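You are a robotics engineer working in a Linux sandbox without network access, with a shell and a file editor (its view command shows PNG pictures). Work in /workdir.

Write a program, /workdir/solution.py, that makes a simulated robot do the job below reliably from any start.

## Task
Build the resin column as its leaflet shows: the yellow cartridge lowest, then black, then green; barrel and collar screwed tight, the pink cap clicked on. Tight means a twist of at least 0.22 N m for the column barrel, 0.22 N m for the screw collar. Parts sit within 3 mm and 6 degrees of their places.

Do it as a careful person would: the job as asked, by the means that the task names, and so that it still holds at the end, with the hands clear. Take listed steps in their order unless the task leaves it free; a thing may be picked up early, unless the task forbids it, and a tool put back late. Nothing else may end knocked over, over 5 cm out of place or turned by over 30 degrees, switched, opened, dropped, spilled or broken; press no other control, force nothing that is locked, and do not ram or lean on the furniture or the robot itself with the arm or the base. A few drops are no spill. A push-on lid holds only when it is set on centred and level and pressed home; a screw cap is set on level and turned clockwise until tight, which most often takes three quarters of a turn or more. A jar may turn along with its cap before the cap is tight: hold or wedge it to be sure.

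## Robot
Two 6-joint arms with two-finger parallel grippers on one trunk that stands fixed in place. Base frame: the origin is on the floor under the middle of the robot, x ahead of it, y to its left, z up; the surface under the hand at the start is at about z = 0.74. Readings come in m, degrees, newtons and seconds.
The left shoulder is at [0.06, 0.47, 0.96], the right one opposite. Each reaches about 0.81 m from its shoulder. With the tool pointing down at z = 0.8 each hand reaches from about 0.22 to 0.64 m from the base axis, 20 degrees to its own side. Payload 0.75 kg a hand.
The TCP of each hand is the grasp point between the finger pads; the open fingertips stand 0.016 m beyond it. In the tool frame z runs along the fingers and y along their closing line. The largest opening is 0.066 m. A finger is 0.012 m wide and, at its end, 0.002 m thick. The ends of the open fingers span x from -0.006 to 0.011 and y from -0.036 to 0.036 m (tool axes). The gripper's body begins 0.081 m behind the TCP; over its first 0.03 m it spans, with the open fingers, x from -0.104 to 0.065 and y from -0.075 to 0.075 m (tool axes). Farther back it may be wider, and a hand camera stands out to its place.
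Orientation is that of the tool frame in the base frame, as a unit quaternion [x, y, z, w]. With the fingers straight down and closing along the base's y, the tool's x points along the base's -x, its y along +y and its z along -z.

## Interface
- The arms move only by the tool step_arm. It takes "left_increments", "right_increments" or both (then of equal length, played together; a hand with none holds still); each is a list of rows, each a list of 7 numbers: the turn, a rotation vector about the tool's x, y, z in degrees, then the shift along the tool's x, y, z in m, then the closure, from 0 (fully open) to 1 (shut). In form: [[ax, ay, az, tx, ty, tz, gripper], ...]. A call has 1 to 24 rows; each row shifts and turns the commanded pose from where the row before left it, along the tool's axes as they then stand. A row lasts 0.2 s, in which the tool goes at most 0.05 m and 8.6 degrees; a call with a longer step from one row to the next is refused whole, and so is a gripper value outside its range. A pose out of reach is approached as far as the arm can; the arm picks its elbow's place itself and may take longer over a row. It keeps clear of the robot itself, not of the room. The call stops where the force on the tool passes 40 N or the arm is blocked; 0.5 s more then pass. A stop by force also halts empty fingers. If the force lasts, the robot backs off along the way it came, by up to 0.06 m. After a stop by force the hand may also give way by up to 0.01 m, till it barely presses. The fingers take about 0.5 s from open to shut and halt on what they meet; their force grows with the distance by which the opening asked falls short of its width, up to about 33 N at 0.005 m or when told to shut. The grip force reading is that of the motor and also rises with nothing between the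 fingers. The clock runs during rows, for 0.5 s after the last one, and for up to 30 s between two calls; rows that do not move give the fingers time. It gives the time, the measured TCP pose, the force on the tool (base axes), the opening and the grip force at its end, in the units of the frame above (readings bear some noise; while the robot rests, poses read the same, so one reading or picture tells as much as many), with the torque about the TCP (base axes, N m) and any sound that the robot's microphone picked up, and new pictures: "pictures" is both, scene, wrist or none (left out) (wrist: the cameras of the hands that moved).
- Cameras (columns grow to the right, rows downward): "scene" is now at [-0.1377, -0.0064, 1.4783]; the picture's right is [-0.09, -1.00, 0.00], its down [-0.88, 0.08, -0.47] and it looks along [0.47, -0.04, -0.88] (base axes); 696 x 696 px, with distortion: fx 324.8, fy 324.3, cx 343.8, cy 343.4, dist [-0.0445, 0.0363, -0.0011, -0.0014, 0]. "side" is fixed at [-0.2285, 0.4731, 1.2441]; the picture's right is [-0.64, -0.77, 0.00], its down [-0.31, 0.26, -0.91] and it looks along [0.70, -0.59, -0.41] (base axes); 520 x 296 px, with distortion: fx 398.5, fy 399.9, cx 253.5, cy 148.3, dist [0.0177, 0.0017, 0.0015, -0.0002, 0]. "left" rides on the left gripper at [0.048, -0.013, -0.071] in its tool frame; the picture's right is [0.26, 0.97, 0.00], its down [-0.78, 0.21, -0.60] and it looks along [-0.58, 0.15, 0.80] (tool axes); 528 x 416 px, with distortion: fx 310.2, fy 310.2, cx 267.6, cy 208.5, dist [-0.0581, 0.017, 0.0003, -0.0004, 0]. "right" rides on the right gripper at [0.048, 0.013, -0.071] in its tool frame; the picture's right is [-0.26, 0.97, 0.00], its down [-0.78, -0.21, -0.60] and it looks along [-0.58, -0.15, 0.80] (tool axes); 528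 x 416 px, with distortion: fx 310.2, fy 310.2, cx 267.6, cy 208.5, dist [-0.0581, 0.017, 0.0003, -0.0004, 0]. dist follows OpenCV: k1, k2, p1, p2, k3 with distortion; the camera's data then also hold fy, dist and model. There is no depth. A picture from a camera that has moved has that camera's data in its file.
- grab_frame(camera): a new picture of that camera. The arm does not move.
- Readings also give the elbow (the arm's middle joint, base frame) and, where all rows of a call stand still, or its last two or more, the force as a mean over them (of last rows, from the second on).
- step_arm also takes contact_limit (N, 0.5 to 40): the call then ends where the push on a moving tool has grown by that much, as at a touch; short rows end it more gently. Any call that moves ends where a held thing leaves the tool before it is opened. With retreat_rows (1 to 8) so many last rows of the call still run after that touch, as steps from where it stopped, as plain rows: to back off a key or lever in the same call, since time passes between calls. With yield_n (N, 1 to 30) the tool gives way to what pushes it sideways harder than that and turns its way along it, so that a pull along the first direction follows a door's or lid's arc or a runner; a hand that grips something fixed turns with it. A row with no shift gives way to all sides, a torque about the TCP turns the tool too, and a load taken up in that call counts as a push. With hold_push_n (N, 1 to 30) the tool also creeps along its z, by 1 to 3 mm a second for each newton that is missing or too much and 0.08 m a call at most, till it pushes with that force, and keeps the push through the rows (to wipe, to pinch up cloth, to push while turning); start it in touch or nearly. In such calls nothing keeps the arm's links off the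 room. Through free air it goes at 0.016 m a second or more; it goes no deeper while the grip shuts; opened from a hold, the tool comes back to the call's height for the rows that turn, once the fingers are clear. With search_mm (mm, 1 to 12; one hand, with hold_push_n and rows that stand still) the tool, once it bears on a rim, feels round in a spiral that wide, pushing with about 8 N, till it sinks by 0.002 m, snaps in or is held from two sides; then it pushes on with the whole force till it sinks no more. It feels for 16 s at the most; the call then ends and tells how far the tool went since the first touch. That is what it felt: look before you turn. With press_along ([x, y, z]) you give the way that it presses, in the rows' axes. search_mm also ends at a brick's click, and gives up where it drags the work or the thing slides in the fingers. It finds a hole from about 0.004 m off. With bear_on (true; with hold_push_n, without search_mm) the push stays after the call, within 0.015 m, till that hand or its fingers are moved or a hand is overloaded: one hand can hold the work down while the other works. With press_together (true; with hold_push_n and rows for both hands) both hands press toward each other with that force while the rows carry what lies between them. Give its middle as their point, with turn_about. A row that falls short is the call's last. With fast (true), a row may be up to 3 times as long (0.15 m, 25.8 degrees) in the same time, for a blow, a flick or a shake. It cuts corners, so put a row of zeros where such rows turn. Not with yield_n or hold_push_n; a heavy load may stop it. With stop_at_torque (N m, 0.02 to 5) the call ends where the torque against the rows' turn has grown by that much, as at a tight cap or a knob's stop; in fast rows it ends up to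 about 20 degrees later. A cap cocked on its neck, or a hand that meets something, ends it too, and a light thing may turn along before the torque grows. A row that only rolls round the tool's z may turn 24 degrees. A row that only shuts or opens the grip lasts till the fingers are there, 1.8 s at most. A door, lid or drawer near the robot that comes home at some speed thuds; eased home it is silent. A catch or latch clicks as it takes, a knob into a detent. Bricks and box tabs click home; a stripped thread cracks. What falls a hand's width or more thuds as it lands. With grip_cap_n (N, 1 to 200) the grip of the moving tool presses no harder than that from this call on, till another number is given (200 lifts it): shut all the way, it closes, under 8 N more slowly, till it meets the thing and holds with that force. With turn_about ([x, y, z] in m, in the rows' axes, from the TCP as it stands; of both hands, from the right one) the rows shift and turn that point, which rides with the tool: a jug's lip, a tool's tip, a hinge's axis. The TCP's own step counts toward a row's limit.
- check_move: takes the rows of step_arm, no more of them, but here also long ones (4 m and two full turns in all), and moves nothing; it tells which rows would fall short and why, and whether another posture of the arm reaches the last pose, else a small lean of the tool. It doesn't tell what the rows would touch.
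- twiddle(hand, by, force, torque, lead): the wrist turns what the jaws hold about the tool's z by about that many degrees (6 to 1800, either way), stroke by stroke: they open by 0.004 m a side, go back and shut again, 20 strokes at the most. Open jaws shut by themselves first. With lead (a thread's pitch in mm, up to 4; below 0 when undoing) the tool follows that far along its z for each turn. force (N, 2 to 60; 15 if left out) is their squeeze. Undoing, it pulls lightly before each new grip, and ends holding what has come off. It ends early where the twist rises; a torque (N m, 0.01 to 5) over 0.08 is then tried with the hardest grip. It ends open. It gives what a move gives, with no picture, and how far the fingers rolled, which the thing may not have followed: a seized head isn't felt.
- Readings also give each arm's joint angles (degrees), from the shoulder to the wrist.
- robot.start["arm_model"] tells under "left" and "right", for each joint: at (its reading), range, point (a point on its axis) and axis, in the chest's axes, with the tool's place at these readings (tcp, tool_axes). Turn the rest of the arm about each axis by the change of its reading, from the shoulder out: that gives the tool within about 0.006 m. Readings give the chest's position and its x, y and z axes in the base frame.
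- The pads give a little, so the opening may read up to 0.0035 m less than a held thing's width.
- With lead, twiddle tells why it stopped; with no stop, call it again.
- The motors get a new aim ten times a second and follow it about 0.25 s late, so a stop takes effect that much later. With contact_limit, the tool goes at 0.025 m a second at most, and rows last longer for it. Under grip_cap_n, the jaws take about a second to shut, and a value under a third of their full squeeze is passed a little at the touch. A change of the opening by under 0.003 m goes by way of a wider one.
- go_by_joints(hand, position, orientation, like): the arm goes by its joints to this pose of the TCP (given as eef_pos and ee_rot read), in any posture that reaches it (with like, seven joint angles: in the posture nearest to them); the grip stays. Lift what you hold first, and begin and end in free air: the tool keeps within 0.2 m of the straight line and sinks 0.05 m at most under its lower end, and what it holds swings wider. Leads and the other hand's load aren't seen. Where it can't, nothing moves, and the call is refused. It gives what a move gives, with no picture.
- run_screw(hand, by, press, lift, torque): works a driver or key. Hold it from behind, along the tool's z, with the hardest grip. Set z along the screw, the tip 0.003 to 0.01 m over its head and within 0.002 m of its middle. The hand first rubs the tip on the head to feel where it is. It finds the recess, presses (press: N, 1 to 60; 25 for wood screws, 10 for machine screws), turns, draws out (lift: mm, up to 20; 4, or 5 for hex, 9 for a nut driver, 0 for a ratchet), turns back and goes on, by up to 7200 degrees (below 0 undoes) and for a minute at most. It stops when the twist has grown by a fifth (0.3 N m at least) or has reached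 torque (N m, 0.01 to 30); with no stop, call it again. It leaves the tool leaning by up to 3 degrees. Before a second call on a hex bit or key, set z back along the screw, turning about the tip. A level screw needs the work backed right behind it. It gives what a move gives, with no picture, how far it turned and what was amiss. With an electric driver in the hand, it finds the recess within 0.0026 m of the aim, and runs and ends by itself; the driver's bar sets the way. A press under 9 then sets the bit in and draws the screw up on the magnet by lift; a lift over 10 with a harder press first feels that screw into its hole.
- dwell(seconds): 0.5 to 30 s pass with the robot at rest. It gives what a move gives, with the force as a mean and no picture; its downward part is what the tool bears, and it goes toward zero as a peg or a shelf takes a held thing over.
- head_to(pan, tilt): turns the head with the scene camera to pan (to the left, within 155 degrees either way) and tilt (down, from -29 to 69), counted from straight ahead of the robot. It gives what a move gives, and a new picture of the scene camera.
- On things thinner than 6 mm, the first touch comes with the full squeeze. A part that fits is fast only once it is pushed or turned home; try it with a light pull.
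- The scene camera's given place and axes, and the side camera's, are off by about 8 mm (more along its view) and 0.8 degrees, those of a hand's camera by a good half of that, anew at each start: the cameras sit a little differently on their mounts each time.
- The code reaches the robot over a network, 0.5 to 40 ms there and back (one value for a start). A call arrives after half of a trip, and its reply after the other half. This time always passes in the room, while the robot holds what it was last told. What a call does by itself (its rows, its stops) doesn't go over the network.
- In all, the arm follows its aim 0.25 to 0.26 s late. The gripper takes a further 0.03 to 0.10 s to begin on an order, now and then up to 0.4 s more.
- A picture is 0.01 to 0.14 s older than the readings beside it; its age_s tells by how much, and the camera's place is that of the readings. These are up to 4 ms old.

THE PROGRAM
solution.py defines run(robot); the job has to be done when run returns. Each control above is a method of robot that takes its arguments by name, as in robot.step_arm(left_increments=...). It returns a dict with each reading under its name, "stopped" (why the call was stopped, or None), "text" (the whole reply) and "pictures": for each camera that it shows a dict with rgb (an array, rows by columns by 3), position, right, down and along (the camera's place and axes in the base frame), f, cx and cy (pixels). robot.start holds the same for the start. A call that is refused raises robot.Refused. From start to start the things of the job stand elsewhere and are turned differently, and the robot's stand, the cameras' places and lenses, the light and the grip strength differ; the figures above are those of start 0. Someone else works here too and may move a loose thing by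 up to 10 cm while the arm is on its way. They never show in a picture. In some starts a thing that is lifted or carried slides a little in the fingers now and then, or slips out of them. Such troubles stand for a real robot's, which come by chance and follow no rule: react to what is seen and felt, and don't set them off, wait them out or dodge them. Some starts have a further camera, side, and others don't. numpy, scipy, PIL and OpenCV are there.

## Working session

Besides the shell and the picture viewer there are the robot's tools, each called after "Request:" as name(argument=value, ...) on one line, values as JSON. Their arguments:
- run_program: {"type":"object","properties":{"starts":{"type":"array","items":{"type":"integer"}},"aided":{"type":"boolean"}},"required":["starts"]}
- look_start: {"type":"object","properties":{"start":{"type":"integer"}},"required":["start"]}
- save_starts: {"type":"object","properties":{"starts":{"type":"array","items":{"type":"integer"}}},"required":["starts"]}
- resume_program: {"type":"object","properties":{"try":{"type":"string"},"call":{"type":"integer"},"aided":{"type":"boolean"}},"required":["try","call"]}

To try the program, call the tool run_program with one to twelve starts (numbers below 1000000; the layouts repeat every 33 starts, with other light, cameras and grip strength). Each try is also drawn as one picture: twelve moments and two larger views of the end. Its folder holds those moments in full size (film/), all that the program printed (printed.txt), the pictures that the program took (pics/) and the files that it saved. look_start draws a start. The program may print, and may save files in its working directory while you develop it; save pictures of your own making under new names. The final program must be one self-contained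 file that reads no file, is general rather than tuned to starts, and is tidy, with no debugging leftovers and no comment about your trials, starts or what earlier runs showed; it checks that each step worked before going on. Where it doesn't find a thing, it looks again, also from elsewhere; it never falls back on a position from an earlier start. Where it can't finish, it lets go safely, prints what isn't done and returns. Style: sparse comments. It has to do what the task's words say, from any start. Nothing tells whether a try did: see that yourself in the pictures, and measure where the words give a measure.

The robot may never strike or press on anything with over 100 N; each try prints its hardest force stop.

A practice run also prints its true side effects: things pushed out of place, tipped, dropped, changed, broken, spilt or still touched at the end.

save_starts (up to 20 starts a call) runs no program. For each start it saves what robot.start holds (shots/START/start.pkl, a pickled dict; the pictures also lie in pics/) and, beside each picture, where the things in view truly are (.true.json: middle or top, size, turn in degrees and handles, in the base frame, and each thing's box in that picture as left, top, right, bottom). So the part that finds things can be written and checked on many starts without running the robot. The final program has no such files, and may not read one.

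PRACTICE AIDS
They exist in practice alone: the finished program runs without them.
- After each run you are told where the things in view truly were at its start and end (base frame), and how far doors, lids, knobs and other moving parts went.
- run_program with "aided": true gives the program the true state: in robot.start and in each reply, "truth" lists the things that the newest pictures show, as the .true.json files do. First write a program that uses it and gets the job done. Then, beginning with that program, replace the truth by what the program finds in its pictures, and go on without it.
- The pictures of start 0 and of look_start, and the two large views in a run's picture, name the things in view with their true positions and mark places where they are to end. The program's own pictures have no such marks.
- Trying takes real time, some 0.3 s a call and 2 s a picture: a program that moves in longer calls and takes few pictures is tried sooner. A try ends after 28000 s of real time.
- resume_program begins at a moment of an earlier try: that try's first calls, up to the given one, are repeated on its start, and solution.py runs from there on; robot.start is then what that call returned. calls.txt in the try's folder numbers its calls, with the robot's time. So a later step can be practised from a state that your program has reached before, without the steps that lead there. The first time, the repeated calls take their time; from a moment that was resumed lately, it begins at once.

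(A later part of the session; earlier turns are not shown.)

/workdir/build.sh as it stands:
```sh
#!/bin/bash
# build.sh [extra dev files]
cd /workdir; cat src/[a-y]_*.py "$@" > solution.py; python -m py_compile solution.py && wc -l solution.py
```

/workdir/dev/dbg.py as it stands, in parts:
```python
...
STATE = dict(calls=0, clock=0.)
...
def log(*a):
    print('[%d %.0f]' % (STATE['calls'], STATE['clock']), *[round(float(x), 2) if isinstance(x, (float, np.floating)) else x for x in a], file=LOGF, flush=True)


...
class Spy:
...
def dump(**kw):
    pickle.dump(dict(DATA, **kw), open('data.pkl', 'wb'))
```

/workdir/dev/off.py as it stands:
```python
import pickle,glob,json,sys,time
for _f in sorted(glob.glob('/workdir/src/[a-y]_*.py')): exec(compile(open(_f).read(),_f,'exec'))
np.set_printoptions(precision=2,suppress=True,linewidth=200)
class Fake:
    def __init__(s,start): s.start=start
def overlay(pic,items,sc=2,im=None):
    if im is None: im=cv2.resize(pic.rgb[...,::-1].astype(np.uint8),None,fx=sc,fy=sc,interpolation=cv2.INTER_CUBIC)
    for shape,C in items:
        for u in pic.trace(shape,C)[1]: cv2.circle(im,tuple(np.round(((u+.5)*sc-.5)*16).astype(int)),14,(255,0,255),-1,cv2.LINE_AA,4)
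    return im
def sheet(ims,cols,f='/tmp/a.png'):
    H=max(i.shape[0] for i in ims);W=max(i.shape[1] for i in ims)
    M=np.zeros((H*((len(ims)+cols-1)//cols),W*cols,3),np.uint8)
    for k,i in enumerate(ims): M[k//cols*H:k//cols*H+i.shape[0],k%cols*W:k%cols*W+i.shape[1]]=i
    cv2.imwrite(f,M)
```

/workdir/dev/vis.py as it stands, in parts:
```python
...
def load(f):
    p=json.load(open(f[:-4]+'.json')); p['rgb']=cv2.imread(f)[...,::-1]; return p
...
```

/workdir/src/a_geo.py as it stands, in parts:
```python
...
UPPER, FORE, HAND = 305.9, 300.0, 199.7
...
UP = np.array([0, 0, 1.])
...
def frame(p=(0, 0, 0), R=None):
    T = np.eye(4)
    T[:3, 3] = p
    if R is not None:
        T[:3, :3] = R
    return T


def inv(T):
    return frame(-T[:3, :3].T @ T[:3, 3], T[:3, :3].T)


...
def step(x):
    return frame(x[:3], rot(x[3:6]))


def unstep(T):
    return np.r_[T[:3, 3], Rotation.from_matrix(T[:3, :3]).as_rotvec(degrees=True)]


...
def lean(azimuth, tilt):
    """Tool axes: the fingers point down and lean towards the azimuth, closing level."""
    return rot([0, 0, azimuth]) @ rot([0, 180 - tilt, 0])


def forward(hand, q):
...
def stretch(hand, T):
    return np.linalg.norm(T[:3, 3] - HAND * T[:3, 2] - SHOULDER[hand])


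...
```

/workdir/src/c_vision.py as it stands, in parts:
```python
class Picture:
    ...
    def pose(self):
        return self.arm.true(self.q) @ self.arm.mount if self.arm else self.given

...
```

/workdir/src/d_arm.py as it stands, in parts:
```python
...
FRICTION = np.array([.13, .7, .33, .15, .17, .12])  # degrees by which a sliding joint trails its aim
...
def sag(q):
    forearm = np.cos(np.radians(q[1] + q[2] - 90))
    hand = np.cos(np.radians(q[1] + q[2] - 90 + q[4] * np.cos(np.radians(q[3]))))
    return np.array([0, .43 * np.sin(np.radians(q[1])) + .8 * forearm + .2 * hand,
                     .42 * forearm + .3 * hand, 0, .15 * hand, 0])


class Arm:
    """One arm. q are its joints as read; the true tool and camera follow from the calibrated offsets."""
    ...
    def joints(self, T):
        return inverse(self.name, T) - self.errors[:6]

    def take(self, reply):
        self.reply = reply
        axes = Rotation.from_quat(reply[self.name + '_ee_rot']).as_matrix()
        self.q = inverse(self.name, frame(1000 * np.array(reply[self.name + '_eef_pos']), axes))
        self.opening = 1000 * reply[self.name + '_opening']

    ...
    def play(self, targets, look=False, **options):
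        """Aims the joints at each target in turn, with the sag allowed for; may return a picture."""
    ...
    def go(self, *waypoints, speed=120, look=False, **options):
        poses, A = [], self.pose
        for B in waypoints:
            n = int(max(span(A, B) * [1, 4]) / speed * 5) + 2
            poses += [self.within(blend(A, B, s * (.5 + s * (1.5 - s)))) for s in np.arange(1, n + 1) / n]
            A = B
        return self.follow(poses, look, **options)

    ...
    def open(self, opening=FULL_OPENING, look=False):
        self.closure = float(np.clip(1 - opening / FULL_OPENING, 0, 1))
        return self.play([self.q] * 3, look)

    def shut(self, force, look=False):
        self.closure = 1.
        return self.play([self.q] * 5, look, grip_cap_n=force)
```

```bash
cd /workdir; cat dev/e7.py dev/e8.py | cut -c1-220; ls runs/012_start9 runs/013_start9; head -c 1500 runs/013_start9/log.txt
```

```text
def run(robot):
    robot = Spy(robot); arm = Arm(robot, 'left'); arm.anchor()
    big = FRICTION * 2 + .8
    def probe(tag, q):
        o = []
        for s in (1, -1, 1, -1):
            arm.play([q + s * big * u for u in (.3, .6, .8, 1, 1)]); o.append(arm.q - q - s * big)
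        arm.play([q]); o = np.array(o)
        log('%-14s' % tag, o.mean(0), (o[1::2] - o[::2]).mean(0) / 2)
    A = frame([400, 200, 950], lean(-35, 10)); arm.go(A); q = arm.joints(A)
    probe('first', q)
    for size in (.002, .006, .02, .05):
        for k in range(2):
            arm.play([q + size * i for i in range(1, 24)] + [q])
        probe('tiny %g' % size, q)
    arm.anchor(); probe('anchor', q)
    for k in range(2):
        arm.play([q + .3] * 23 + [q])
    probe('still', q)
    B = frame([470, 100, 930], lean(0, 30) @ rot([0, 0, 70])); qb = arm.joints(B)
    for k in range(2):
        arm.go(B, speed=200); log('  res', arm.q - qb); probe('B', qb)
        arm.go(A, speed=200); log('  res', arm.q - q); probe('A', q)
    arm.anchor(); probe('anchor', q)
    arm.go(B, speed=200); arm.anchor(); probe('B anchor', qb)
    print(open('log.txt').read())


def run(robot):
    robot = Spy(robot); arm = Arm(robot, 'left'); other = Arm(robot, 'right'); other.anchor()
    other.go(frame([330, -400, 1030], lean(15, 10)), speed=200); arm.anchor()
    big = FRICTION * 2 + .8
    def jq():
        j = np.array(arm.reply['left_joint angles']); return np.array([-j[0], j[1] + 11.21, j[3] - 11.2, -j[4], j[5] - .06, -j[6] - .05])
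    def probe(tag):
        o = []; q = S['q']
        for s in (1, -1, 1, -1):
            arm.play([q + s * big * u for u in (.3, .6, .8, 1, 1)]); o.append(np.r_[jq() - q - s * big, arm.q - jq()])
        arm.play([q]); o = np.array(o)
        log('%-10s' % tag, o.mean(0)[:6], unstep(inv(forward('left', q)) @ forward('left', q + o.mean(0)[:6])), abs(o[:, 6:]).max())
    A = frame([400, 200, 950], lean(-35, 10)); arm.go(A); S = dict(q=arm.joints(A))
    for k in range(3): probe('base')
    for x in ([0, .04, 0, 0, 0, 0], [0, -.14, 0, 0, 0, 0], [0, 0, 0, 0, .004, 0], [0, 0, 0, 0, -.014, 0], [0, 0, 0, 0, .04, 0], [0, 0, 0, 0, -.14, 0]):
        for k in range(4):
            arm.take(robot.step_arm(left_increments=[[*x[3:], *(v / 1000 for v in x[:3]), 0]] * 24))
        arm.aim = inverse('left', forward('left', arm.aim) @ step(96 * np.array(x)))
        S['q'] = arm.aim + sag(arm.aim + sag(arm.aim))
        probe('%g' % sum(x))
    arm.go(A); S['q'] = arm.joints(A); arm.anchor(); probe('anchor')
    B = frame([470, 100, 930], lean(0, 30) @ rot([0, 0, 70]))
    for k in range(2):
        for T in (B, A):
            arm.go(T, speed=200); S['q'] = arm.joints(T); log('  res', arm.q - S['q']); probe('AB')
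    print(open('log.txt').read())
runs/012_start9:
calls.txt
film
film.png
log.txt
pics
printed.txt
solution.py

runs/013_start9:
calls.txt
film
film.png
log.txt
pics
printed.txt
solution.py
[9 15] base       [-0.05 -0.05  0.13  0.03  0.05 -0.15] [ 0.9  -0.2   0.21 -0.03  0.12 -0.08] 0.15
[14 22] base       [ 0.1  -0.    0.13 -0.07 -0.15  0.1 ] [ 0.24  0.58  0.59  0.04 -0.02 -0.03] 0.22
[19 29] base       [ 0.    0.02  0.03 -0.02 -0.08  0.05] [-0.03 -0.04  0.31  0.02 -0.02  0.04] 0.1
[28 57] 0.04       [-0.47  0.01  0.13  0.11 -0.15 -0.57] [ 0.41 -3.26  0.64 -0.01 -0.02 -0.05] 0.14
[37 85] -0.14      [ 0.08 -0.19  0.25 -0.05 -0.13  0.25] [ 0.72  0.53 -0.25  0.04 -0.06  0.15] 0.12
[46 113] 0.004      [ 0.07 -0.28  0.53  0.07 -0.65  0.26] [ 0.45  0.73  0.35 -0.03 -0.4   0.24] 0.19
[55 141] -0.014     [ 0.05 -0.02 -0.07 -0.07 -0.    0.11] [-0.5   0.12 -0.45  0.06 -0.09  0.02] 0.17
[64 169] 0.04       [-0.04  0.03  0.11  0.03 -0.13  0.09] [ 0.21 -0.21  0.73 -0.02  0.    0.15] 0.1
[73 197] -0.14      [ 0.01 -0.15  0.22  0.   -0.1  -0.02] [ 0.75  0.13 -0.21  0.   -0.03 -0.02] 0.19
[80 206] anchor     [ 0.03 -0.13  0.08  0.03 -0.03  0.  ] [ 0.2   0.33 -0.57 -0.03 -0.07 -0.01] 0.09
[81 209]   res [ 0.03 -0.34  0.34 -0.1  -0.15 -0.11]
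[86 216] AB         [-0.12  0.    0.05 -0.12  0.05  0.04] [-0.18 -1.54 -0.17  0.15  0.02  0.1 ] 0.11
[87 218]   res [ 0.07  0.19 -0.24  0.18  0.01 -0.06]
[92 225] AB         [ 0.03 -0.2   0.38  0.16 -0.3   0.1 ] [ 0.9   0.74  0.25 -0.13 -0.13  0.15] 0.18
[93 228]   res [-0.18  0.06  0.05 -0.15 -0.22 -0.24]
[98 235] AB         [ 0.08  0.03  0.13 -0.02 -0.23  0.07] [ 0.32 -0.01  0.97  0.04 -0.06  0.04] 0.17
[99 238]   res [-0.09 -0.04  0.21  0
```

```bash
cd /workdir; cat dev/e6.py | cut -c1-200; cat > /tmp/a.py <<'EOF'
exec(open('/workdir/dev/off.py').read())
L=pickle.load(open('runs/010_start35/log.pkl','rb'))
print(len(L), L[5].keys())
for l in L[1:75]:
    print('%-8s %6.1f %2d'%(l['kind'],l['clock'],len(l['aims'])), l['aims'][-1]-L[1]['aims'][-1], l['q']-L[1]['q'])
EOF
python /tmp/a.py
```

```text
import pickle
def tool(r,h): return frame(np.array(r[h+'_eef_pos'])*1000,Rotation.from_quat(r[h+'_ee_rot']).as_matrix())
def run(robot):
    h='left'; LOG=[]; rng=np.random.default_rng(1)
    F=np.array([.2,.78,.5,.2,.28,.25]); TAU=7.
    def note(r,kind,aims):
        p=r['pictures'].get(h) if r.get('pictures') else None
        LOG.append(dict(kind=kind,aims=np.array(aims),q=inverse(h,tool(r,h)),clock=r['clock'],joints=r[h+'_joint angles'],force=r[h+'_force'],torque=r[h+'_wrist_torque'],stopped=r['stopped'],text=r['t
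    def anchor(T):
        r=robot.go_by_joints(hand=h,position=list(T[:3,3]/1000),orientation=list(Rotation.from_matrix(T[:3,:3]).as_quat()),like=S['j'])
        S['aim']=inverse(h,T); S['j']=r[h+'_joint angles']; note(r,'anchor',[S['aim']])
    def play(aims,kind):
        A=forward(h,S['aim']); rows=[]
        for a in aims:
            B=forward(h,a); x=unstep(inv(A)@B); rows.append([float(v) for v in (*x[3:],*x[:3]/1000,0)]); A=B
        r=robot.step_arm(left_increments=rows); S['aim']=aims[-1]; S['j']=r[h+'_joint angles']; note(r,kind,aims)
    def dwell(t): note(robot.dwell(seconds=t),'dwell',[S['aim']])
    def move(T,n):
        q0=LOG[-1]['q']; A=forward(h,q0); s=np.arange(n+1)/n; s=s*s*(3-2*s)
        Q=np.array([inverse(h,blend(A,T,k)) for k in s]); V=np.gradient(Q,axis=0)/.2
        play(list(Q+np.clip(V*TAU,-F,F))+[Q[-1]],'move')
    S=dict(j=robot.start[h+'_joint angles']); note(robot.start,'start',[np.zeros(6)])
    T=frame((400,200,950),lean(-35,10)); anchor(T); dwell(2); q=S['aim']
    for k in list(range(1,11))+list(range(9,-11,-1))+list(range(-9,1)):
        play([q+k*np.array([.08,.15,.12,.1,.1,.1])]*2,'stair')
    for k in range(6): play([q]*5,'zero')
    for k in range(6):
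        for sg in(1,-1):
            play([q+sg*2*u for u in np.linspace(.2,1,5)]+[q+sg*2*u for u in np.linspace(.9,0,10 if k<3 else 2)]+[q]*2,'rep')
    anchor(T); dwell(2)
    pickle.dump(LOG,open('log.pkl','wb'))
63 dict_keys(['kind', 'aims', 'q', 'clock', 'joints', 'force', 'torque', 'stopped', 'text'])
anchor      1.3  1 [0. 0. 0. 0. 0. 0.] [0. 0. 0. 0. 0. 0.]
dwell       3.9  1 [0. 0. 0. 0. 0. 0.] [-0.01  0.05 -0.14  0.27 -0.19 -0.12]
stair       4.8  2 [0.08 0.15 0.12 0.1  0.1  0.1 ] [-0.06  0.1  -0.14  0.35 -0.21  0.3 ]
stair       5.8  2 [0.16 0.3  0.24 0.2  0.2  0.2 ] [ 0.    0.2  -0.2   0.28 -0.13  0.5 ]
stair       6.7  2 [0.24 0.45 0.36 0.3  0.3  0.3 ] [-0.    0.4  -0.12  0.59 -0.18  0.48]
stair       7.6  2 [0.32 0.6  0.48 0.4  0.4  0.4 ] [-0.01  0.4  -0.11  0.83 -0.11  0.48]
stair       8.6  2 [0.4  0.75 0.6  0.5  0.5  0.5 ] [ 0.24  0.71 -0.15  0.72  0.09  0.78]
stair       9.5  2 [0.48 0.9  0.72 0.6  0.6  0.6 ] [ 0.21  0.84 -0.05  0.76  0.12  0.73]
stair      10.5  2 [0.56 1.05 0.84 0.7  0.7  0.7 ] [0.39 0.8  0.24 0.76 0.11 1.01]
stair      11.4  2 [0.64 1.2  0.96 0.8  0.8  0.8 ] [0.44 1.4  0.22 0.86 0.55 1.13]
stair      12.3  2 [0.72 1.35 1.08 0.9  0.9  0.9 ] [0.44 1.4  0.26 1.11 0.6  1.02]
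stair      13.3  2 [0.8 1.5 1.2 1.  1.  1. ] [0.49 1.82 0.22 1.28 0.76 1.  ]
stair      14.2  2 [0.72 1.35 1.08 0.9  0.9  0.9 ] [0.51 1.85 0.2  1.23 0.87 1.01]
stair      15.2  2 [0.64 1.2  0.96 0.8  0.8  0.8 ] [0.5  1.82 0.25 1.28 0.73 1.01]
stair      16.1  2 [0.56 1.05 0.84 0.7  0.7  0.7 ] [0.51 1.8  0.24 1.11 0.58 0.7 ]
stair      17.1  2 [0.48 0.9  0.72 0.6  0.6  0.6 ] [0.55 1.82 0.23 0.81 0.6  0.86]
stair      18.0  2 [0.4  0.75 0.6  0.5  0.5  0.5 ] [0.5  1.78 0.25 0.92 0.41 0.65]
stair      18.9  2 [0.32 0.6  0.48 0.4  0.4  0.4 ] [0.35 1.73 0.2  0.58 0.38 0.54]
stair      19.9  2 [0.24 0.45 0.36 0.3  0.3  0.3 ] [ 0.38  1.72  0.11  0.52 -0.03  0.59]
stair      20.8  2 [0.16 0.3  0.24 0.2  0.2  0.2 ] [0.06 1.73 0.06 0.56 0.02 0.26]
stair      21.8  2 [0.08 0.15 0.12 0.1  0.1  0.1 ] [ 0.02  1.61 -0.07  0.66  0.06  0.18]
stair      22.7  2 [0. 0. 0. 0. 0. 0.] [-0.01  1.41 -0.22  0.5  -0.15  0.1 ]
stair      23.7  2 [-0.08 -0.15 -0.12 -0.1  -0.1  -0.1 ] [-0.17  1.4  -0.5   0.48 -0.11  0.1 ]
stair      24.6  2 [-0.16 -0.3  -0.24 -0.2  -0.2  -0.2 ] [-0.2   1.   -0.52  0.38 -0.71  0.11]
stair      25.6  2 [-0.24 -0.45 -0.36 -0.3  -0.3  -0.3 ] [-0.32  0.87 -0.53  0.32 -0.61 -0.46]
stair      26.5  2 [-0.32 -0.6  -0.48 -0.4  -0.4  -0.4 ] [-0.37  0.87 -0.71  0.26 -0.59 -0.48]
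stair      27.4  2 [-0.4  -0.75 -0.6  -0.5  -0.5  -0.5 ] [-0.41  0.35 -0.87 -0.01 -0.87 -0.38]
stair      28.4  2 [-0.48 -0.9  -0.72 -0.6  -0.6  -0.6 ] [-0.38  0.22 -0.76 -0.21 -1.04 -0.26]
stair      29.3  2 [-0.56 -1.05 -0.84 -0.7  -0.7  -0.7 ] [-0.47  0.24 -0.86 -0.31 -0.99 -0.3 ]
stair      30.3  2 [-0.64 -1.2  -0.96 -0.8  -0.8  -0.8 ] [-0.57  0.19 -1.16 -0.35 -0.8  -0.5 ]
stair      31.2  2 [-0.72 -1.35 -1.08 -0.9  -0.9  -0.9 ] [-0.69 -0.19 -1.23 -0.46 -1.26 -0.69]
stair      32.1  2 [-0.8 -1.5 -1.2 -1.  -1.  -1. ] [-0.69 -0.23 -1.25 -0.57 -1.25 -0.75]
stair      33.1  2 [-0.72 -1.35 -1.08 -0.9  -0.9  -0.9 ] [-0.75 -0.23 -1.3  -0.5  -1.31 -0.84]
stair      34.1  2 [-0.64 -1.2  -0.96 -0.8  -0.8  -0.8 ] [-0.75 -0.21 -1.36 -0.5  -1.26 -0.84]
stair      35.1  2 [-0.56 -1.05 -0.84 -0.7  -0.7  -0.7 ] [-0.72 -0.25 -1.32 -0.56 -1.16 -0.79]
stair      36.0  2 [-0.48 -0.9  -0.72 -0.6  -0.6  -0.6 ] [-0.69 -0.24 -1.36 -0.43 -0.94 -0.33]
stair      37.0  2 [-0.4  -0.75 -0.6  -0.5  -0.5  -0.5 ] [-0.59 -0.29 -1.26 -0.33 -0.95 -0.28]
stair      37.9  2 [-0.32 -0.6  -0.48 -0.4  -0.4  -0.4 ] [-0.61 -0.22 -1.37 -0.04 -0.31 -0.3 ]
stair      38.8  2 [-0.24 -0.45 -0.36 -0.3  -0.3  -0.3 ] [-0.52 -0.28 -1.19 -0.12 -0.58 -0.29]
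stair      39.8  2 [-0.16 -0.3  -0.24 -0.2  -0.2  -0.2 ] [-0.51 -0.27 -1.05  0.28 -0.71 -0.33]
stair      40.7  2 [-0.08 -0.15 -0.12 -0.1  -0.1  -0.1 ] [-0.37 -0.09 -1.12  0.21 -0.45 -0.06]
stair      41.7  2 [0. 0. 0. 0. 0. 0.] [-0.28 -0.07 -0.92  0.26 -0.52  0.12]
zero       43.2  5 [0. 0. 0. 0. 0. 0.] [-0.26 -0.03 -0.9   0.21 -0.48  0.16]
zero       44.8  5 [0. 0. 0. 0. 0. 0.] [-0.19  0.03 -0.89  0.14 -0.44  0.26]
zero       46.3  5 [0. 0. 0. 0. 0. 0.] [-0.18  0.01 -0.78  0.14 -0.53  0.27]
zero       47.8  5 [0. 0. 0. 0. 0. 0.] [-0.24  0.08 -0.85  0.24 -0.38  0.06]
zero       49.4  5 [0. 0. 0. 0. 0. 0.] [-0.23  0.07 -0.78  0.24 -0.45  0.07]
zero       50.9  5 [0. 0. 0. 0. 0. 0.] [-0.22  0.05 -0.71  0.24 -0.5   0.08]
rep        54.9 17 [0. 0. 0. 0. 0. 0.] [-0.07  1.53 -0.17  0.64 -0.02  0.09]
rep        58.8 17 [0. 0. 0. 0. 0. 0.] [-0.2   0.29 -1.    0.28 -0.19 -0.17]
rep        62.8 17 [0. 0. 0. 0. 0. 0.] [-0.01  1.46 -0.16  0.6  -0.21  0.31]
rep        66.7 17 [0. 0. 0. 0. 0. 0.] [-0.19  0.21 -1.12  0.01 -0.33 -0.05]
rep        70.7 17 [0. 0. 0. 0. 0. 0.] [ 0.15  1.62 -0.14  0.35 -0.12  0.11]
rep        74.6 17 [0. 0. 0. 0. 0. 0.] [-0.28  0.23 -0.77  0.26 -0.61 -0.13]
rep        76.9  9 [0. 0. 0. 0. 0. 0.] [-0.16  1.59 -0.08  0.72 -0.27 -0.14]
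rep        79.3  9 [0. 0. 0. 0. 0. 0.] [-0.21  0.23 -1.06  0.29 -0.44 -0.04]
rep        81.6  9 [0. 0. 0. 0. 0. 0.] [ 0.05  1.64 -0.11  0.45 -0.38  0.08]
rep        84.0  9 [0. 0. 0. 0. 0. 0.] [-0.09  0.19 -1.08  0.22 -0.52 -0.15]
rep        86.3  9 [0. 0. 0. 0. 0. 0.] [ 0.03  1.73 -0.54  0.39 -0.2  -0.03]
rep        88.7  9 [0. 0. 0. 0. 0. 0.] [-0.05  0.14 -0.83  0.18 -0.36  0.02]
anchor     89.4  1 [0. 0. 0. 0. 0. 0.] [-0.05  0.23 -0.95  0.2  -0.07  0.02]
dwell      91.9  1 [0. 0. 0. 0. 0. 0.] [-0.03  0.25 -0.93  0.14 -0.    0.17]
```

```bash
cd /workdir; cat > /tmp/a.py <<'EOF'
exec(open('/workdir/dev/off.py').read())
np.set_printoptions(precision=2,suppress=True,linewidth=200,formatter={'float':lambda v:'%5.2f'%v})
L=pickle.load(open('runs/010_start35/log.pkl','rb'))
def jq(j): return np.array([-j[0], j[1] + 11.227, j[3] - 11.227, -j[4], j[5], -j[6]])
def tau(l):
    q=l['q']; T=forward('left',q); J=[]
    for d in np.eye(6)*.01:
        B=forward('left',q+d); J.append(np.r_[(B[:3,3]-T[:3,3])/1000, np.radians(T[:3,:3]@unstep(inv(T)@B)[3:])]/np.radians(.01))
    return np.array(J)@np.r_[l['force'],l['torque']]
a0=L[1]['aims'][-1]
for l in L[1:50]:
    print('%-6s %5.2f'%(l['kind'],(l['aims'][-1]-a0)[3]), jq(l['joints'])-a0, tau(l))
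EOF
python /tmp/a.py
```

```text
anchor  0.00 [ 0.15  0.24  0.88 -0.34  0.36 -0.15] [ 0.12  0.52  2.24 -0.03  1.42 -0.03]
dwell   0.00 [ 0.15  0.34  0.78 -0.04  0.16 -0.15] [-0.10  0.79  2.19 -0.10  1.23 -0.02]
stair   0.10 [ 0.15  0.34  0.78 -0.04  0.16  0.35] [ 0.00 -0.12  0.95  0.04  0.63  0.01]
stair   0.20 [ 0.15  0.44  0.78 -0.04  0.16  0.45] [-0.26 -0.53  0.21 -0.10  0.36  0.00]
stair   0.30 [ 0.15  0.64  0.78  0.16  0.26  0.45] [-0.08 -0.24  0.38 -0.10  0.28 -0.01]
stair   0.40 [ 0.15  0.74  0.78  0.46  0.26  0.45] [-0.01 -1.18 -1.03 -0.10 -0.17 -0.06]
stair   0.50 [ 0.35  0.94  0.78  0.46  0.36  0.65] [ 0.03 -1.04 -0.74  0.01 -0.03 -0.03]
stair   0.60 [ 0.35  1.14  0.88  0.46  0.46  0.65] [-0.18 -0.78 -0.50 -0.08 -0.05 -0.02]
stair   0.70 [ 0.55  1.14  0.98  0.46  0.56  0.85] [-0.34 -0.72 -0.83 -0.13 -0.30 -0.02]
stair   0.80 [ 0.55  1.64  1.08  0.66  0.96  0.85] [ 0.15 -0.46 -0.29 -0.01 -0.10 -0.03]
stair   0.90 [ 0.55  1.64  1.18  0.86  0.96  0.85] [ 0.01 -0.33 -0.03 -0.08  0.02 -0.03]
stair   1.00 [ 0.65  2.04  1.18  0.86  0.96  1.05] [-0.13 -0.61 -0.47 -0.04 -0.20  0.01]
stair   0.90 [ 0.65  2.04  1.18  0.86  1.06  1.05] [-0.01  0.04  0.29 -0.04  0.06 -0.03]
stair   0.80 [ 0.65  2.04  1.18  0.86  1.06  1.05] [ 0.01 -0.24 -0.60  0.00 -0.19 -0.01]
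stair   0.70 [ 0.65  2.04  1.18  0.66  0.86  0.75] [-0.07  0.24  0.00  0.01 -0.07  0.01]
stair   0.60 [ 0.65  2.04  1.18  0.46  0.86  0.75] [-0.04  0.50  0.42  0.05  0.12  0.00]
stair   0.50 [ 0.65  2.04  1.18  0.46  0.76  0.65] [-0.05  0.72  0.37 -0.04 -0.04 -0.01]
stair   0.40 [ 0.45  2.04  1.18  0.26  0.66  0.45] [-0.10  1.32  0.59  0.01 -0.11  0.04]
stair   0.30 [ 0.45  1.94  0.98  0.26  0.36  0.45] [-0.16  0.71 -0.40 -0.09 -0.45  0.01]
stair   0.20 [ 0.15  1.94  0.98  0.26  0.36  0.15] [ 0.23  1.47  0.86  0.08 -0.14 -0.01]
stair   0.10 [ 0.15  1.84  0.88  0.26  0.46  0.15] [ 0.41  1.72  1.12  0.14  0.08 -0.00]
stair   0.00 [ 0.15  1.64  0.68  0.16  0.26  0.15] [-0.04  1.57  0.91  0.04  0.05  0.01]
stair  -0.10 [-0.05  1.64  0.48  0.16  0.26  0.05] [ 0.06  1.21  0.86  0.08 -0.02  0.02]
stair  -0.20 [-0.05  1.24  0.38 -0.04 -0.24  0.05] [-0.12  0.98 -0.26 -0.02 -0.51 -0.01]
stair  -0.30 [-0.15  1.14  0.38 -0.04 -0.24 -0.35] [ 0.32  1.30  0.22  0.23 -0.39  0.06]
stair  -0.40 [-0.25  1.14  0.18 -0.14 -0.24 -0.45] [ 0.08  1.82  1.47  0.10  0.13  0.02]
stair  -0.50 [-0.25  0.54  0.08 -0.34 -0.64 -0.45] [ 0.17  0.53 -0.50  0.15 -0.62  0.06]
stair  -0.60 [-0.25  0.54  0.08 -0.54 -0.54 -0.45] [-0.06  0.93 -0.23  0.08 -0.47  0.04]
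stair  -0.70 [-0.35  0.54 -0.02 -0.64 -0.54 -0.45] [-0.06  1.28  0.90  0.10  0.09  0.06]
stair  -0.80 [-0.45  0.54 -0.32 -0.64 -0.34 -0.55] [ 0.11  1.35  0.86  0.10  0.02  0.00]
stair  -0.90 [-0.55  0.14 -0.42 -0.74 -0.84 -0.75] [ 0.47  0.60 -0.80  0.30 -0.72  0.06]
stair  -1.00 [-0.55  0.04 -0.42 -0.84 -0.84 -0.75] [ 0.25  1.30  0.60  0.20 -0.10  0.05]
stair  -0.90 [-0.55  0.04 -0.42 -0.84 -0.84 -0.85] [-0.43  1.16  0.71 -0.25 -0.08 -0.01]
stair  -0.80 [-0.55  0.04 -0.42 -0.84 -0.94 -0.85] [ 0.16  0.62 -0.62  0.04 -0.72 -0.01]
stair  -0.70 [-0.55  0.04 -0.42 -0.84 -0.74 -0.85] [-0.08 -0.06 -1.73 -0.09 -1.07 -0.03]
stair  -0.60 [-0.55  0.04 -0.42 -0.74 -0.64 -0.55] [ 0.18  0.19 -0.33 -0.06 -0.41 -0.05]
stair  -0.50 [-0.45  0.04 -0.42 -0.74 -0.44 -0.35] [ 0.08  0.14 -0.08  0.00 -0.24 -0.01]
stair  -0.40 [-0.45  0.04 -0.42 -0.44 -0.04 -0.35] [-0.06 -0.22  0.13 -0.08  0.08 -0.02]
stair  -0.30 [-0.45  0.04 -0.32 -0.44 -0.24 -0.35] [-0.12 -0.91 -1.15 -0.09 -0.29 -0.03]
stair  -0.20 [-0.35  0.04 -0.22 -0.14 -0.24 -0.35] [-0.45 -1.06 -1.29 -0.21 -0.47 -0.01]
stair  -0.10 [-0.25  0.14 -0.12 -0.14 -0.14 -0.15] [-0.49 -0.80 -0.74 -0.15 -0.21  0.03]
stair   0.00 [-0.15  0.24 -0.02 -0.14 -0.14  0.05] [-0.15 -1.30 -1.36 -0.04 -0.46 -0.01]
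zero    0.00 [-0.15  0.24 -0.02 -0.14 -0.14  0.05] [-0.31 -0.50 -0.40 -0.11 -0.11  0.00]
zero    0.00 [-0.15  0.24  0.08 -0.14 -0.14  0.05] [-0.38 -0.96 -0.84 -0.14 -0.20 -0.01]
zero    0.00 [-0.05  0.24  0.08 -0.14 -0.14  0.05] [ 0.04 -0.59 -0.41  0.02 -0.01 -0.01]
zero    0.00 [-0.05  0.34  0.08 -0.14 -0.14  0.05] [ 0.27 -0.90 -0.63  0.14 -0.08  0.01]
zero    0.00 [-0.05  0.34  0.18 -0.14 -0.14  0.05] [ 0.13 -0.34  0.11  0.06  0.21 -0.01]
zero    0.00 [-0.05  0.34  0.18 -0.14 -0.14  0.05] [ 0.10 -0.56 -0.02  0.01  0.18 -0.03]
rep     0.00 [ 0.05  1.74  0.78  0.36  0.26  0.05] [ 0.10  0.88  0.70  0.09  0.22  0.04]
```

```bash
cd /workdir; cat > dev/e10.py <<'EOF'


def run(robot):
    robot = Spy(robot); arm = Arm(robot, 'left'); arm.anchor()
    g = np.array([-30, -8, 28, 0, 70, 0.])
    arm.play(list(np.linspace(arm.q, g, 25)) + [g] * 3)
    T = forward('left', g); W = lambda A: A[:3, 3] - HAND * A[:3, 2]
    def err():
        j = arm.reply['left_joint angles']
        q = np.array([-j[0], j[1] + 11.227, j[3] - 11.227, -j[4], j[5], -j[6]])
        A = forward('left', q); d = (W(A) - W(T)) @ T[:3, :3]
        return '%5.2f/%5.2f' % (d[1], d[0])
    def rows(R, **kw):
        arm.take(robot.step_arm(left_increments=[[*r[3:], *(v / 1000 for v in r[:3]), 0] for r in R], **kw)); return err()
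    Z = [0] * 6
    def z(v): return [0, 0, v, 0, 0, 0]
    def dwell(t):
        arm.take(robot.dwell(seconds=t)); return err()
    log('zero ', *[rows([Z] * 3) for k in range(5)])
    for size in (.1, 1, 5, 25):
        log('z', size, *[rows([z(size), z(-size)] + [Z] * 3) for k in range(10)])
    log('one .1', *[rows([z(.1 * (-1) ** k)] + [Z] * 3) for k in range(10)])
    log('nozero', *[rows([z(5), z(-5)]) + '>' + dwell(1) + '>' + rows([Z] * 3) for k in range(5)])
    log('roll .1', *[rows([[0, 0, 0, 0, 0, .1 * (-1) ** k]] + [Z] * 3) for k in range(8)])
    log('roll 5', *[rows([[0, 0, 0, 0, 0, 5], [0, 0, 0, 0, 0, -5]] + [Z] * 3) for k in range(8)])
    log('many .1', *[rows([z(.1), z(-.1)] * 6 + [Z] * 3) for k in range(8)])
    log('contact', *[rows([z(1), z(-1)] + [Z] * 3, contact_limit=35) for k in range(8)])
    def anchor():
        A = forward('left', g - sag(g))
        arm.take(robot.go_by_joints(hand='left', position=(A[:3, 3] / 1000).round(4).tolist(), orientation=Rotation.from_matrix(A[:3, :3]).as_quat().round(3).tolist(), like=arm.reply['left_joint angles']))
        return dwell(1)
    log('anchor', *[anchor() for k in range(8)])
    log('zero ', *[rows([Z] * 3) for k in range(5)])
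    log('y steps', *[rows([[0, .2, 0, 0, 0, 0]] + [Z] * 3) for k in range(12)])
EOF
./build.sh dev/dbg.py dev/e10.py
```

```text
736 solution.py
```

Request:
run_program(starts=[9])

```text
start 9: the program ran to its end; ended at 206 s after 138 calls; force stops 0; side effects: none; picture: runs/016_start9/film.png
truly, at the start (base frame, m): large frit middle [0.37, 0.235, 0.761], turned -90.0 degrees; seal ring middle [0.37, 0.005, 0.76], turned -90.0 degrees; resin cartridge middle [0.313, 0.054, 0.763], turned -154.0 degrees; carbon cartridge middle [0.314, 0.306, 0.764], turned 164.0 degrees; guard cartridge middle [0.433, 0.305, 0.764], turned -166.0 degrees; small frit middle [0.37, 0.32, 0.761], turned -90.0 degrees; column head middle [0.532, 0.253, 0.77], turned -100.0 degrees; column barrel middle [0.464, 0.241, 0.802], turned 27.0 degrees; screw collar middle [0.324, -0.096, 0.758], turned -57.0 degrees; luer cap middle [0.463, -0.077, 0.756], turned -26.0 degrees; column foot middle [0.47, 0.12, 0.778], turned -90.0 degrees; column kit board middle [0.44, 0.12, 0.75], turned -90.0 degrees; blue scrub top middle [0.47, 0.585, 0.758]; folded scrub top middle [0.459, -0.324, 0.769], turned -89.0 degrees; folded scrub top middle [0.476, -0.319, 0.749], turned -91.0 degrees; resin column leaflet middle [0.733, 0.081, 0.873], turned -90.0 degrees
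truly, at the end (base frame, m): large frit middle [0.37, 0.235, 0.761], turned -90.0 degrees; seal ring middle [0.37, 0.005, 0.76], turned -90.0 degrees; resin cartridge middle [0.313, 0.054, 0.763], turned -154.0 degrees; carbon cartridge middle [0.314, 0.306, 0.764], turned 164.0 degrees; guard cartridge middle [0.433, 0.305, 0.764], turned -166.0 degrees; small frit middle [0.37, 0.32, 0.761], turned -90.0 degrees; column head middle [0.532, 0.253, 0.77], turned -100.0 degrees; column barrel middle [0.464, 0.241, 0.802], turned 27.0 degrees; screw collar middle [0.324, -0.096, 0.758], turned -57.0 degrees; luer cap middle [0.463, -0.077, 0.756], turned -26.0 degrees; column foot middle [0.47, 0.12, 0.778], turned -90.0 degrees; column kit board middle [0.44, 0.12, 0.75], turned -90.0 degrees; folded scrub top middle [0.459, -0.324, 0.769], turned -89.0 degrees; folded scrub top middle [0.476, -0.319, 0.749], turned -91.0 degrees; resin column leaflet middle [0.733, 0.081, 0.873], turned -90.0 degrees
```

```bash
cd /workdir; cat runs/016_start9/log.txt
```

```text
[8 13] zero  -1.33/ 0.72 -1.33/ 0.72 -1.33/ 0.72 -1.32/ 0.54 -1.32/ 0.54
[18 28] z 0.1 -1.29/ 0.44 -1.29/ 0.44 -0.30/ 0.26 -0.39/-0.43 -0.39/-0.43  0.00/-0.60 -0.10/-0.60 -0.68/-0.60 -0.68/-0.60 -0.68/-0.60
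[28 43] z 1 -1.08/-1.43 -1.08/-1.43 -0.70/-1.33 -0.70/-1.33 -0.70/-1.33 -0.30/-1.33 -0.51/-0.55  0.10/-0.55 -0.21/-0.20 -0.10/-0.20
[38 59] z 5 -0.52/-0.63 -0.30/-1.40 -0.50/-0.40 -0.50/-0.40  0.00/-0.73 -0.92/-0.55 -0.10/-1.40 -0.20/-1.40 -0.21/-1.30  0.10/-1.30
[48 74] z 25  1.03/-1.05  0.31/-2.43  1.33/-0.44  1.78/-1.50 -0.10/-1.43 -0.60/-1.81 -1.56/-2.33 -0.60/-0.90  0.42/-0.20 -0.11/ 0.16
[58 87] one .1 -0.62/ 0.05 -0.62/ 0.05 -0.62/-0.12 -0.51/-0.48 -0.60/-0.65 -0.60/-0.65 -1.10/-0.83 -1.08/-1.18 -0.87/-1.35 -0.87/-1.35
[73 104] nozero -0.30/-1.15>-0.30/-1.08>-0.30/-1.08 -0.61/-0.48>-0.61/-0.48>-0.61/-0.48 -0.00/-1.18>-0.10/-1.18>-0.10/-1.18 -0.40/-1.15>-0.40/-1.15>-0.40/-1.15 -1.35/-1.12>-1.45/-1.12>-1.45/-1.12
[81 115] roll .1 -1.35/-1.12 -1.32/-1.23 -0.71/-1.23  0.41/-1.23  0.31/-1.23 -0.10/-0.55 -0.10/-0.55 -0.10/-0.73
[89 127] roll 5 -1.29/-1.25 -1.21/-0.90 -0.41/-0.73  0.21/-0.38  0.00/ 0.03 -0.69/-1.18 -0.39/-1.18  0.10/-0.05
[97 155] many .1  0.40/-1.00 -0.20/-0.23 -0.10/-0.23 -0.41/-0.23  0.31/ 0.39  1.00/-0.33 -0.30/-0.33  0.00/-0.48
[105 167] contact  0.20/-0.48  0.30/-0.48  0.51/-0.48  0.51/-0.48  0.41/-0.48  0.30/-0.48 -0.61/-0.30 -0.20/-0.30
[121 185] anchor -0.10/-0.30 -0.10/-0.48 -0.10/-0.48 -0.10/-0.48 -0.10/-0.58 -0.10/-0.58 -0.10/-0.58 -0.10/-0.58
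[126 190] zero  -0.10/-0.58 -0.10/-0.58 -0.10/-0.58 -0.10/-0.58 -0.10/-0.58
[138 206] y steps -0.10/-0.58  0.00/-0.58  0.00/-0.58  0.69/-0.93  1.08/-0.93  1.08/-0.93  1.08/-0.93  1.08/-0.93  2.45/-0.93  2.84/-1.18  2.94/-1.18  3.36/-1.25
```

```bash
cd /workdir; cat > dev/e11.py <<'EOF'


def run(robot):
    robot = Spy(robot); arm = Arm(robot, 'left'); arm.anchor()
    other = Arm(robot, 'right'); other.anchor(); other.go(frame([330, -400, 1030], lean(15, 10)), speed=200)
    g = np.array([-30, -8, 28, 0, 70, 0.])
    arm.play(list(np.linspace(arm.q, g, 25)) + [g] * 3)
    T = forward('left', g); W = lambda A: A[:3, 3] - HAND * A[:3, 2]
    def jq():
        j = arm.reply['left_joint angles']
        return np.array([-j[0], j[1] + 11.227, j[3] - 11.227, -j[4], j[5], -j[6]])
    def err():
        d = (W(forward('left', jq())) - W(T)) @ T[:3, :3]
        return '%5.2f' % d[1]
    def rows(R, **kw):
        arm.take(robot.step_arm(left_increments=[[*r[3:], *(v / 1000 for v in r[:3]), 0] for r in R], **kw)); return err()
    Z = [0] * 6
    def z(v): return [0, 0, v, 0, 0, 0]
    def jump(A):
        arm.take(robot.go_by_joints(hand='left', position=(A[:3, 3] / 1000).tolist(), orientation=Rotation.from_matrix(A[:3, :3]).as_quat().tolist(), like=arm.reply['left_joint angles']))
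        arm.aim = A
        return err()
    A = forward('left', g - sag(g))
    log('z5 ', *[jump(A @ step(z(5))) and jump(A) for k in range(6)])
    log('z25', *[jump(A @ step(z(25))) and jump(A) for k in range(6)])
    log('y steps', *[jump(A @ step([0, .07 * k, 0, 0, 0, 0])) for k in range(16)])
    log('rx steps', *[jump(A @ step([0, 0, 0, .02 * k, 0, 0])) for k in range(16)])
    jump(A)
    log('reset', *[rows([z(25), z(-25)] + [Z] * 2) + '>' + jump(A) + '>' + rows([Z] * 2) + '>' + rows([z(.1)] + [Z] * 2) + ' |' for k in range(8)])
    rng = np.random.default_rng(3)
    for k in range(3):
        while True:
            T = frame([rng.uniform(380, 540), rng.uniform(0, 200), rng.uniform(920, 980)], lean(-42 + rng.uniform(-50, 50), rng.uniform(10, 50)))
            if stretch('left', T) < 590 and arm.joints(T)[4] > 20: break
        g = arm.joints(T); F = lambda q: forward('left', q - sag(q))
        t = STATE['clock']; jump(F(g)); log('pose', g, STATE['clock'] - t, arm.pose[:3, 3] - T[:3, 3])
        for s in (1, 1, 1, -1, -1, -1):
            d = s * np.array([.6, 1.2, .7, .7, .7, .7])
            jump(F(g - d - s * FRICTION)); jump(F(g + s * FRICTION)); a = jq() - g; t = STATE['clock']; jump(F(g))
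            log(s, a, jq() - g, arm.pose[:3, 3] - T[:3, 3], STATE['clock'] - t)
EOF
./build.sh dev/dbg.py dev/e11.py
```

```text
742 solution.py
```

Request:
run_program(starts=[9])

```text
start 9: the program ran to its end; ended at 130 s after 151 calls; force stops 0; side effects: none; picture: runs/017_start9/film.png
truly, at the start (base frame, m): large frit middle [0.37, 0.235, 0.761], turned -90.0 degrees; seal ring middle [0.37, 0.005, 0.76], turned -90.0 degrees; resin cartridge middle [0.313, 0.054, 0.763], turned -154.0 degrees; carbon cartridge middle [0.314, 0.306, 0.764], turned 164.0 degrees; guard cartridge middle [0.433, 0.305, 0.764], turned -166.0 degrees; small frit middle [0.37, 0.32, 0.761], turned -90.0 degrees; column head middle [0.532, 0.253, 0.77], turned -100.0 degrees; column barrel middle [0.464, 0.241, 0.802], turned 27.0 degrees; screw collar middle [0.324, -0.096, 0.758], turned -57.0 degrees; luer cap middle [0.463, -0.077, 0.756], turned -26.0 degrees; column foot middle [0.47, 0.12, 0.778], turned -90.0 degrees; column kit board middle [0.44, 0.12, 0.75], turned -90.0 degrees; blue scrub top middle [0.47, 0.585, 0.758]; folded scrub top middle [0.459, -0.324, 0.769], turned -89.0 degrees; folded scrub top middle [0.476, -0.319, 0.749], turned -91.0 degrees; resin column leaflet middle [0.733, 0.081, 0.873], turned -90.0 degrees
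truly, at the end (base frame, m): large frit middle [0.37, 0.235, 0.761], turned -90.0 degrees; seal ring middle [0.37, 0.005, 0.76], turned -90.0 degrees; resin cartridge middle [0.313, 0.054, 0.763], turned -154.0 degrees; carbon cartridge middle [0.314, 0.306, 0.764], turned 164.0 degrees; guard cartridge middle [0.433, 0.305, 0.764], turned -166.0 degrees; small frit middle [0.37, 0.32, 0.761], turned -90.0 degrees; column head middle [0.532, 0.253, 0.77], turned -100.0 degrees; column barrel middle [0.464, 0.241, 0.802], turned 27.0 degrees; screw collar middle [0.324, -0.096, 0.758], turned -57.0 degrees; luer cap middle [0.463, -0.077, 0.756], turned -26.0 degrees; column foot middle [0.47, 0.12, 0.778], turned -90.0 degrees; column kit board middle [0.44, 0.12, 0.75], turned -90.0 degrees; folded scrub top middle [0.459, -0.324, 0.769], turned -89.0 degrees; resin column leaflet middle [0.733, 0.081, 0.873], turned -90.0 degrees; folded scrub top middle [0.476, -0.319, 0.749], turned -91.0 degrees
```

```bash
cd /workdir; cat runs/017_start9/log.txt
```

```text
[17 20] z5   0.63  0.52  0.93  0.72  0.42  0.53
[29 30] z25  1.00  0.90  0.61  0.71  0.71  0.91
[45 41] y steps  0.91  0.91  0.91  0.91  0.91  0.91  0.92  0.92  0.90  0.90  0.90  0.90  0.90  0.90  0.90  0.90
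[61 53] rx steps  0.90  0.90  0.90  0.90  0.90  0.90  0.90  0.90  0.90  0.90  0.90  0.90  0.90  0.90  0.90  0.90
[94 86] reset  0.30> 0.49> 0.49> 0.49 |  1.66> 0.51> 0.51> 0.51 |  2.74> 0.70> 0.60> 0.59 |  2.72> 0.79> 0.80> 0.80 |  0.20> 0.20> 0.20> 0.58 |  0.40> 0.41> 0.41> 0.41 |  0.61> 0.62> 0.61> 0.61 |  1.85> 1.32> 1.33> 1.33 |
[95 88] pose [-53.4   39.69  56.69   4.86  70.69 -20.71] 1.7 [-0.   -1.86  9.62]
[98 90] 1 [ 0.   -0.06 -0.12 -0.16  0.11  0.11] [ 0.   -0.06 -0.12 -0.16  0.11  0.11] [-0.    0.24  1.02] 0.7
[101 92] 1 [ 0.1  -0.26  0.08 -0.36 -0.09  0.11] [ 0.1  -0.16  0.08 -0.16  0.01  0.31] [0.2  1.04 0.82] 0.7
[104 94] 1 [ 0.1   0.04 -0.32 -0.26  0.31  0.21] [ 0.1   0.04 -0.22 -0.06  0.41  0.21] [0.6  0.74 0.72] 0.8
[107 96] -1 [ 0.    0.14  0.18 -0.06  0.01  0.11] [ 0.    0.14 -0.02 -0.16  0.01  0.11] [-0.5  -0.26 -1.38] 0.7
[110 99] -1 [ 0.    0.14  0.18 -0.16  0.01  0.31] [ 0.    0.14  0.18 -0.26  0.01  0.31] [-1.1   0.14 -2.08] 0.7
[113 101] -1 [ 0.    0.34 -0.02 -0.16  0.21  0.31] [ 0.    0.24 -0.02 -0.06  0.11  0.21] [ 0.3   0.14 -2.28] 0.8
[114 102] pose [-46.35  41.46  61.32   7.46  64.48 -30.27] 0.8 [2.9  1.19 9.12]
[117 104] 1 [-0.05 -0.13 -0.15  0.04  0.12 -0.13] [ 0.05 -0.03 -0.05  0.04  0.42 -0.13] [-0.5   1.29  0.52] 0.8
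[120 106] 1 [ 0.05 -0.33  0.15 -0.16 -0.18 -0.03] [ 0.05 -0.23  0.25 -0.16  0.22 -0.03] [-0.8   1.49  0.62] 0.7
[123 108] 1 [-0.15 -0.23  0.05  0.14 -0.08 -0.33] [-0.05 -0.13  0.15  0.14  0.32 -0.33] [-1.4   0.79  0.32] 0.7
[126 111] -1 [ 0.15  0.27  0.05 -0.26  0.02  0.27] [ 0.05  0.17  0.05 -0.06 -0.08  0.07] [ 0.6   0.39 -1.88] 0.8
[129 113] -1 [ 0.05  0.47 -0.25 -0.06  0.42  0.27] [ 0.05  0.47 -0.35 -0.06  0.12  0.27] [ 0.7  -1.01 -2.18] 0.7
[132 115] -1 [ 0.05  0.47 -0.25 -0.26  0.32  0.37] [ 0.05  0.17 -0.35 -0.26  0.12  0.17] [ 0.3  -0.91 -0.28] 0.7
[133 117] pose [-47.04  26.61  89.83  19.96  26.24 -28.71] 1.5 [ 2.3  -0.05 -4.04]
[136 119] 1 [-0.06 -0.08 -0.06  0.04 -0.04  0.11] [-0.06 -0.08 -0.06 -0.06 -0.04  0.31] [-0.1  -0.25  1.16] 0.7
[139 121] 1 [ 0.04 -0.18 -0.16 -0.56  0.06  0.51] [ 0.04 -0.08 -0.06 -0.36  0.16  0.41] [0.1  0.25 0.76] 0.7
[142 123] 1 [-0.06 -0.08 -0.16  0.24  0.06 -0.49] [-0.06 -0.08 -0.16 -0.36  0.06  0.61] [-0.3  -0.75  1.06] 0.7
[145 126] -1 [ 0.04  0.12 -0.36 -0.56  0.26  0.41] [ 0.04  0.12 -0.36  0.34 -0.04 -0.49] [ 2.2  -0.85  2.26] 0.7
[148 128] -1 [ 0.04  0.02 -0.06 -0.26  0.16  0.01] [ 0.04  0.02 -0.26 -0.26 -0.14  0.11] [ 0.6  -1.35  1.96] 0.7
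[151 130] -1 [ 0.04  0.02 -0.26 -0.56  0.36  0.41] [ 0.04  0.02 -0.36  0.24  0.06 -0.49] [ 1.7  -0.75  1.96] 0.8
```

```bash
cd /workdir; cat > dev/e12.py <<'EOF'


def jac(q):
    T = forward('left', q); J = []
    for d in np.eye(6) * .01:
        B = forward('left', q + d); J.append(np.r_[(B[:3, 3] - T[:3, 3]) / 1000, np.radians(T[:3, :3] @ unstep(inv(T) @ B)[3:])] / np.radians(.01))
    return np.array(J).T


def run(robot):
    robot = Spy(robot); arm = Arm(robot, 'left'); arm.anchor()
    K = np.array([43, 120, 110, 15, 37, 10.]); rng = np.random.default_rng(0); rec = []
    arm.shut(30)
    for az, tilt in ((-60, 20), (10, 30)):
        T = frame([400, 320, 830], lean(az, tilt)); arm.go(frame(60 * UP) @ T, T)
        arm.go(frame(-90 * UP) @ T, speed=30, contact_limit=6); q = arm.q.copy(); log('contact', arm.pose[:3, 3])
        for k in range(14):
            F = np.array([*rng.uniform(-.45, .45, 2), -1]) * rng.uniform(4, 18)
            aim = q + np.degrees(jac(q)[:3].T @ F / K)
            arm.play([aim] * 3); arm.play([aim] * 6)
            w = np.r_[arm.reply['left_force'], arm.reply['left_wrist_torque']]
            rec.append((aim, arm.q.copy(), -jac(arm.q).T @ w)); log(F, w, aim - arm.q, arm.q - q)
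        arm.play([q] * 2); arm.go(frame(60 * UP) @ T)
    dump(rec=rec)
EOF
./build.sh dev/dbg.py dev/e12.py
```

```text
726 solution.py
```

Request:
run_program(starts=[2])

```text
start 2: the program ran to its end; ended at 108 s after 66 calls; force stops 2, the hardest at 46 N; side effects: none; picture: runs/018_start2/film.png
truly, at the start (base frame, m): large frit middle [0.37, 0.285, 0.76], turned -90.0 degrees; seal ring middle [0.37, 0.055, 0.76], turned -90.0 degrees; resin cartridge middle [0.346, 0.125, 0.763], turned -118.0 degrees; carbon cartridge middle [0.274, 0.062, 0.755], turned 121.0 degrees; guard cartridge middle [0.369, 0.184, 0.763], turned -137.0 degrees; small frit middle [0.37, 0.37, 0.761], turned -90.0 degrees; column head middle [0.537, 0.268, 0.769], turned -116.0 degrees; column barrel middle [0.545, 0.341, 0.802], turned 127.0 degrees; screw collar middle [0.53, -0.009, 0.758], turned 152.0 degrees; luer cap middle [0.46, -0.005, 0.756], turned -56.0 degrees; column foot middle [0.47, 0.17, 0.777], turned -90.0 degrees; column kit board middle [0.44, 0.17, 0.749], turned -90.0 degrees; folded scrub top middle [0.459, -0.274, 0.769], turned -89.0 degrees; folded scrub top middle [0.476, -0.269, 0.749], turned -91.0 degrees; blue scrub top middle [0.47, 0.635, 0.758]; resin column leaflet middle [0.736, 0.144, 0.873], turned -87.0 degrees
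truly, at the end (base frame, m): large frit middle [0.362, 0.286, 0.76], turned -89.0 degrees; seal ring middle [0.367, 0.056, 0.759], turned -89.0 degrees; resin cartridge middle [0.341, 0.126, 0.763], turned -117.0 degrees; carbon cartridge middle [0.274, 0.062, 0.755], turned 121.0 degrees; guard cartridge middle [0.363, 0.185, 0.763], turned -136.0 degrees; small frit middle [0.36, 0.371, 0.76], turned -89.0 degrees; column head middle [0.529, 0.273, 0.769], turned -115.0 degrees; column barrel middle [0.535, 0.346, 0.801], turned 129.0 degrees; screw collar middle [0.528, -0.004, 0.758], turned 153.0 degrees; luer cap middle [0.458, -0.002, 0.756], turned -55.0 degrees; column foot middle [0.464, 0.173, 0.777], turned -89.0 degrees; column kit board middle [0.434, 0.173, 0.749], turned -89.0 degrees; folded scrub top middle [0.459, -0.274, 0.769], turned -89.0 degrees; folded scrub top middle [0.476, -0.269, 0.749], turned -91.0 degrees; blue scrub top middle [0.471, 0.635, 0.758]; resin column leaflet middle [0.736, 0.144, 0.873], turned -87.0 degrees
```

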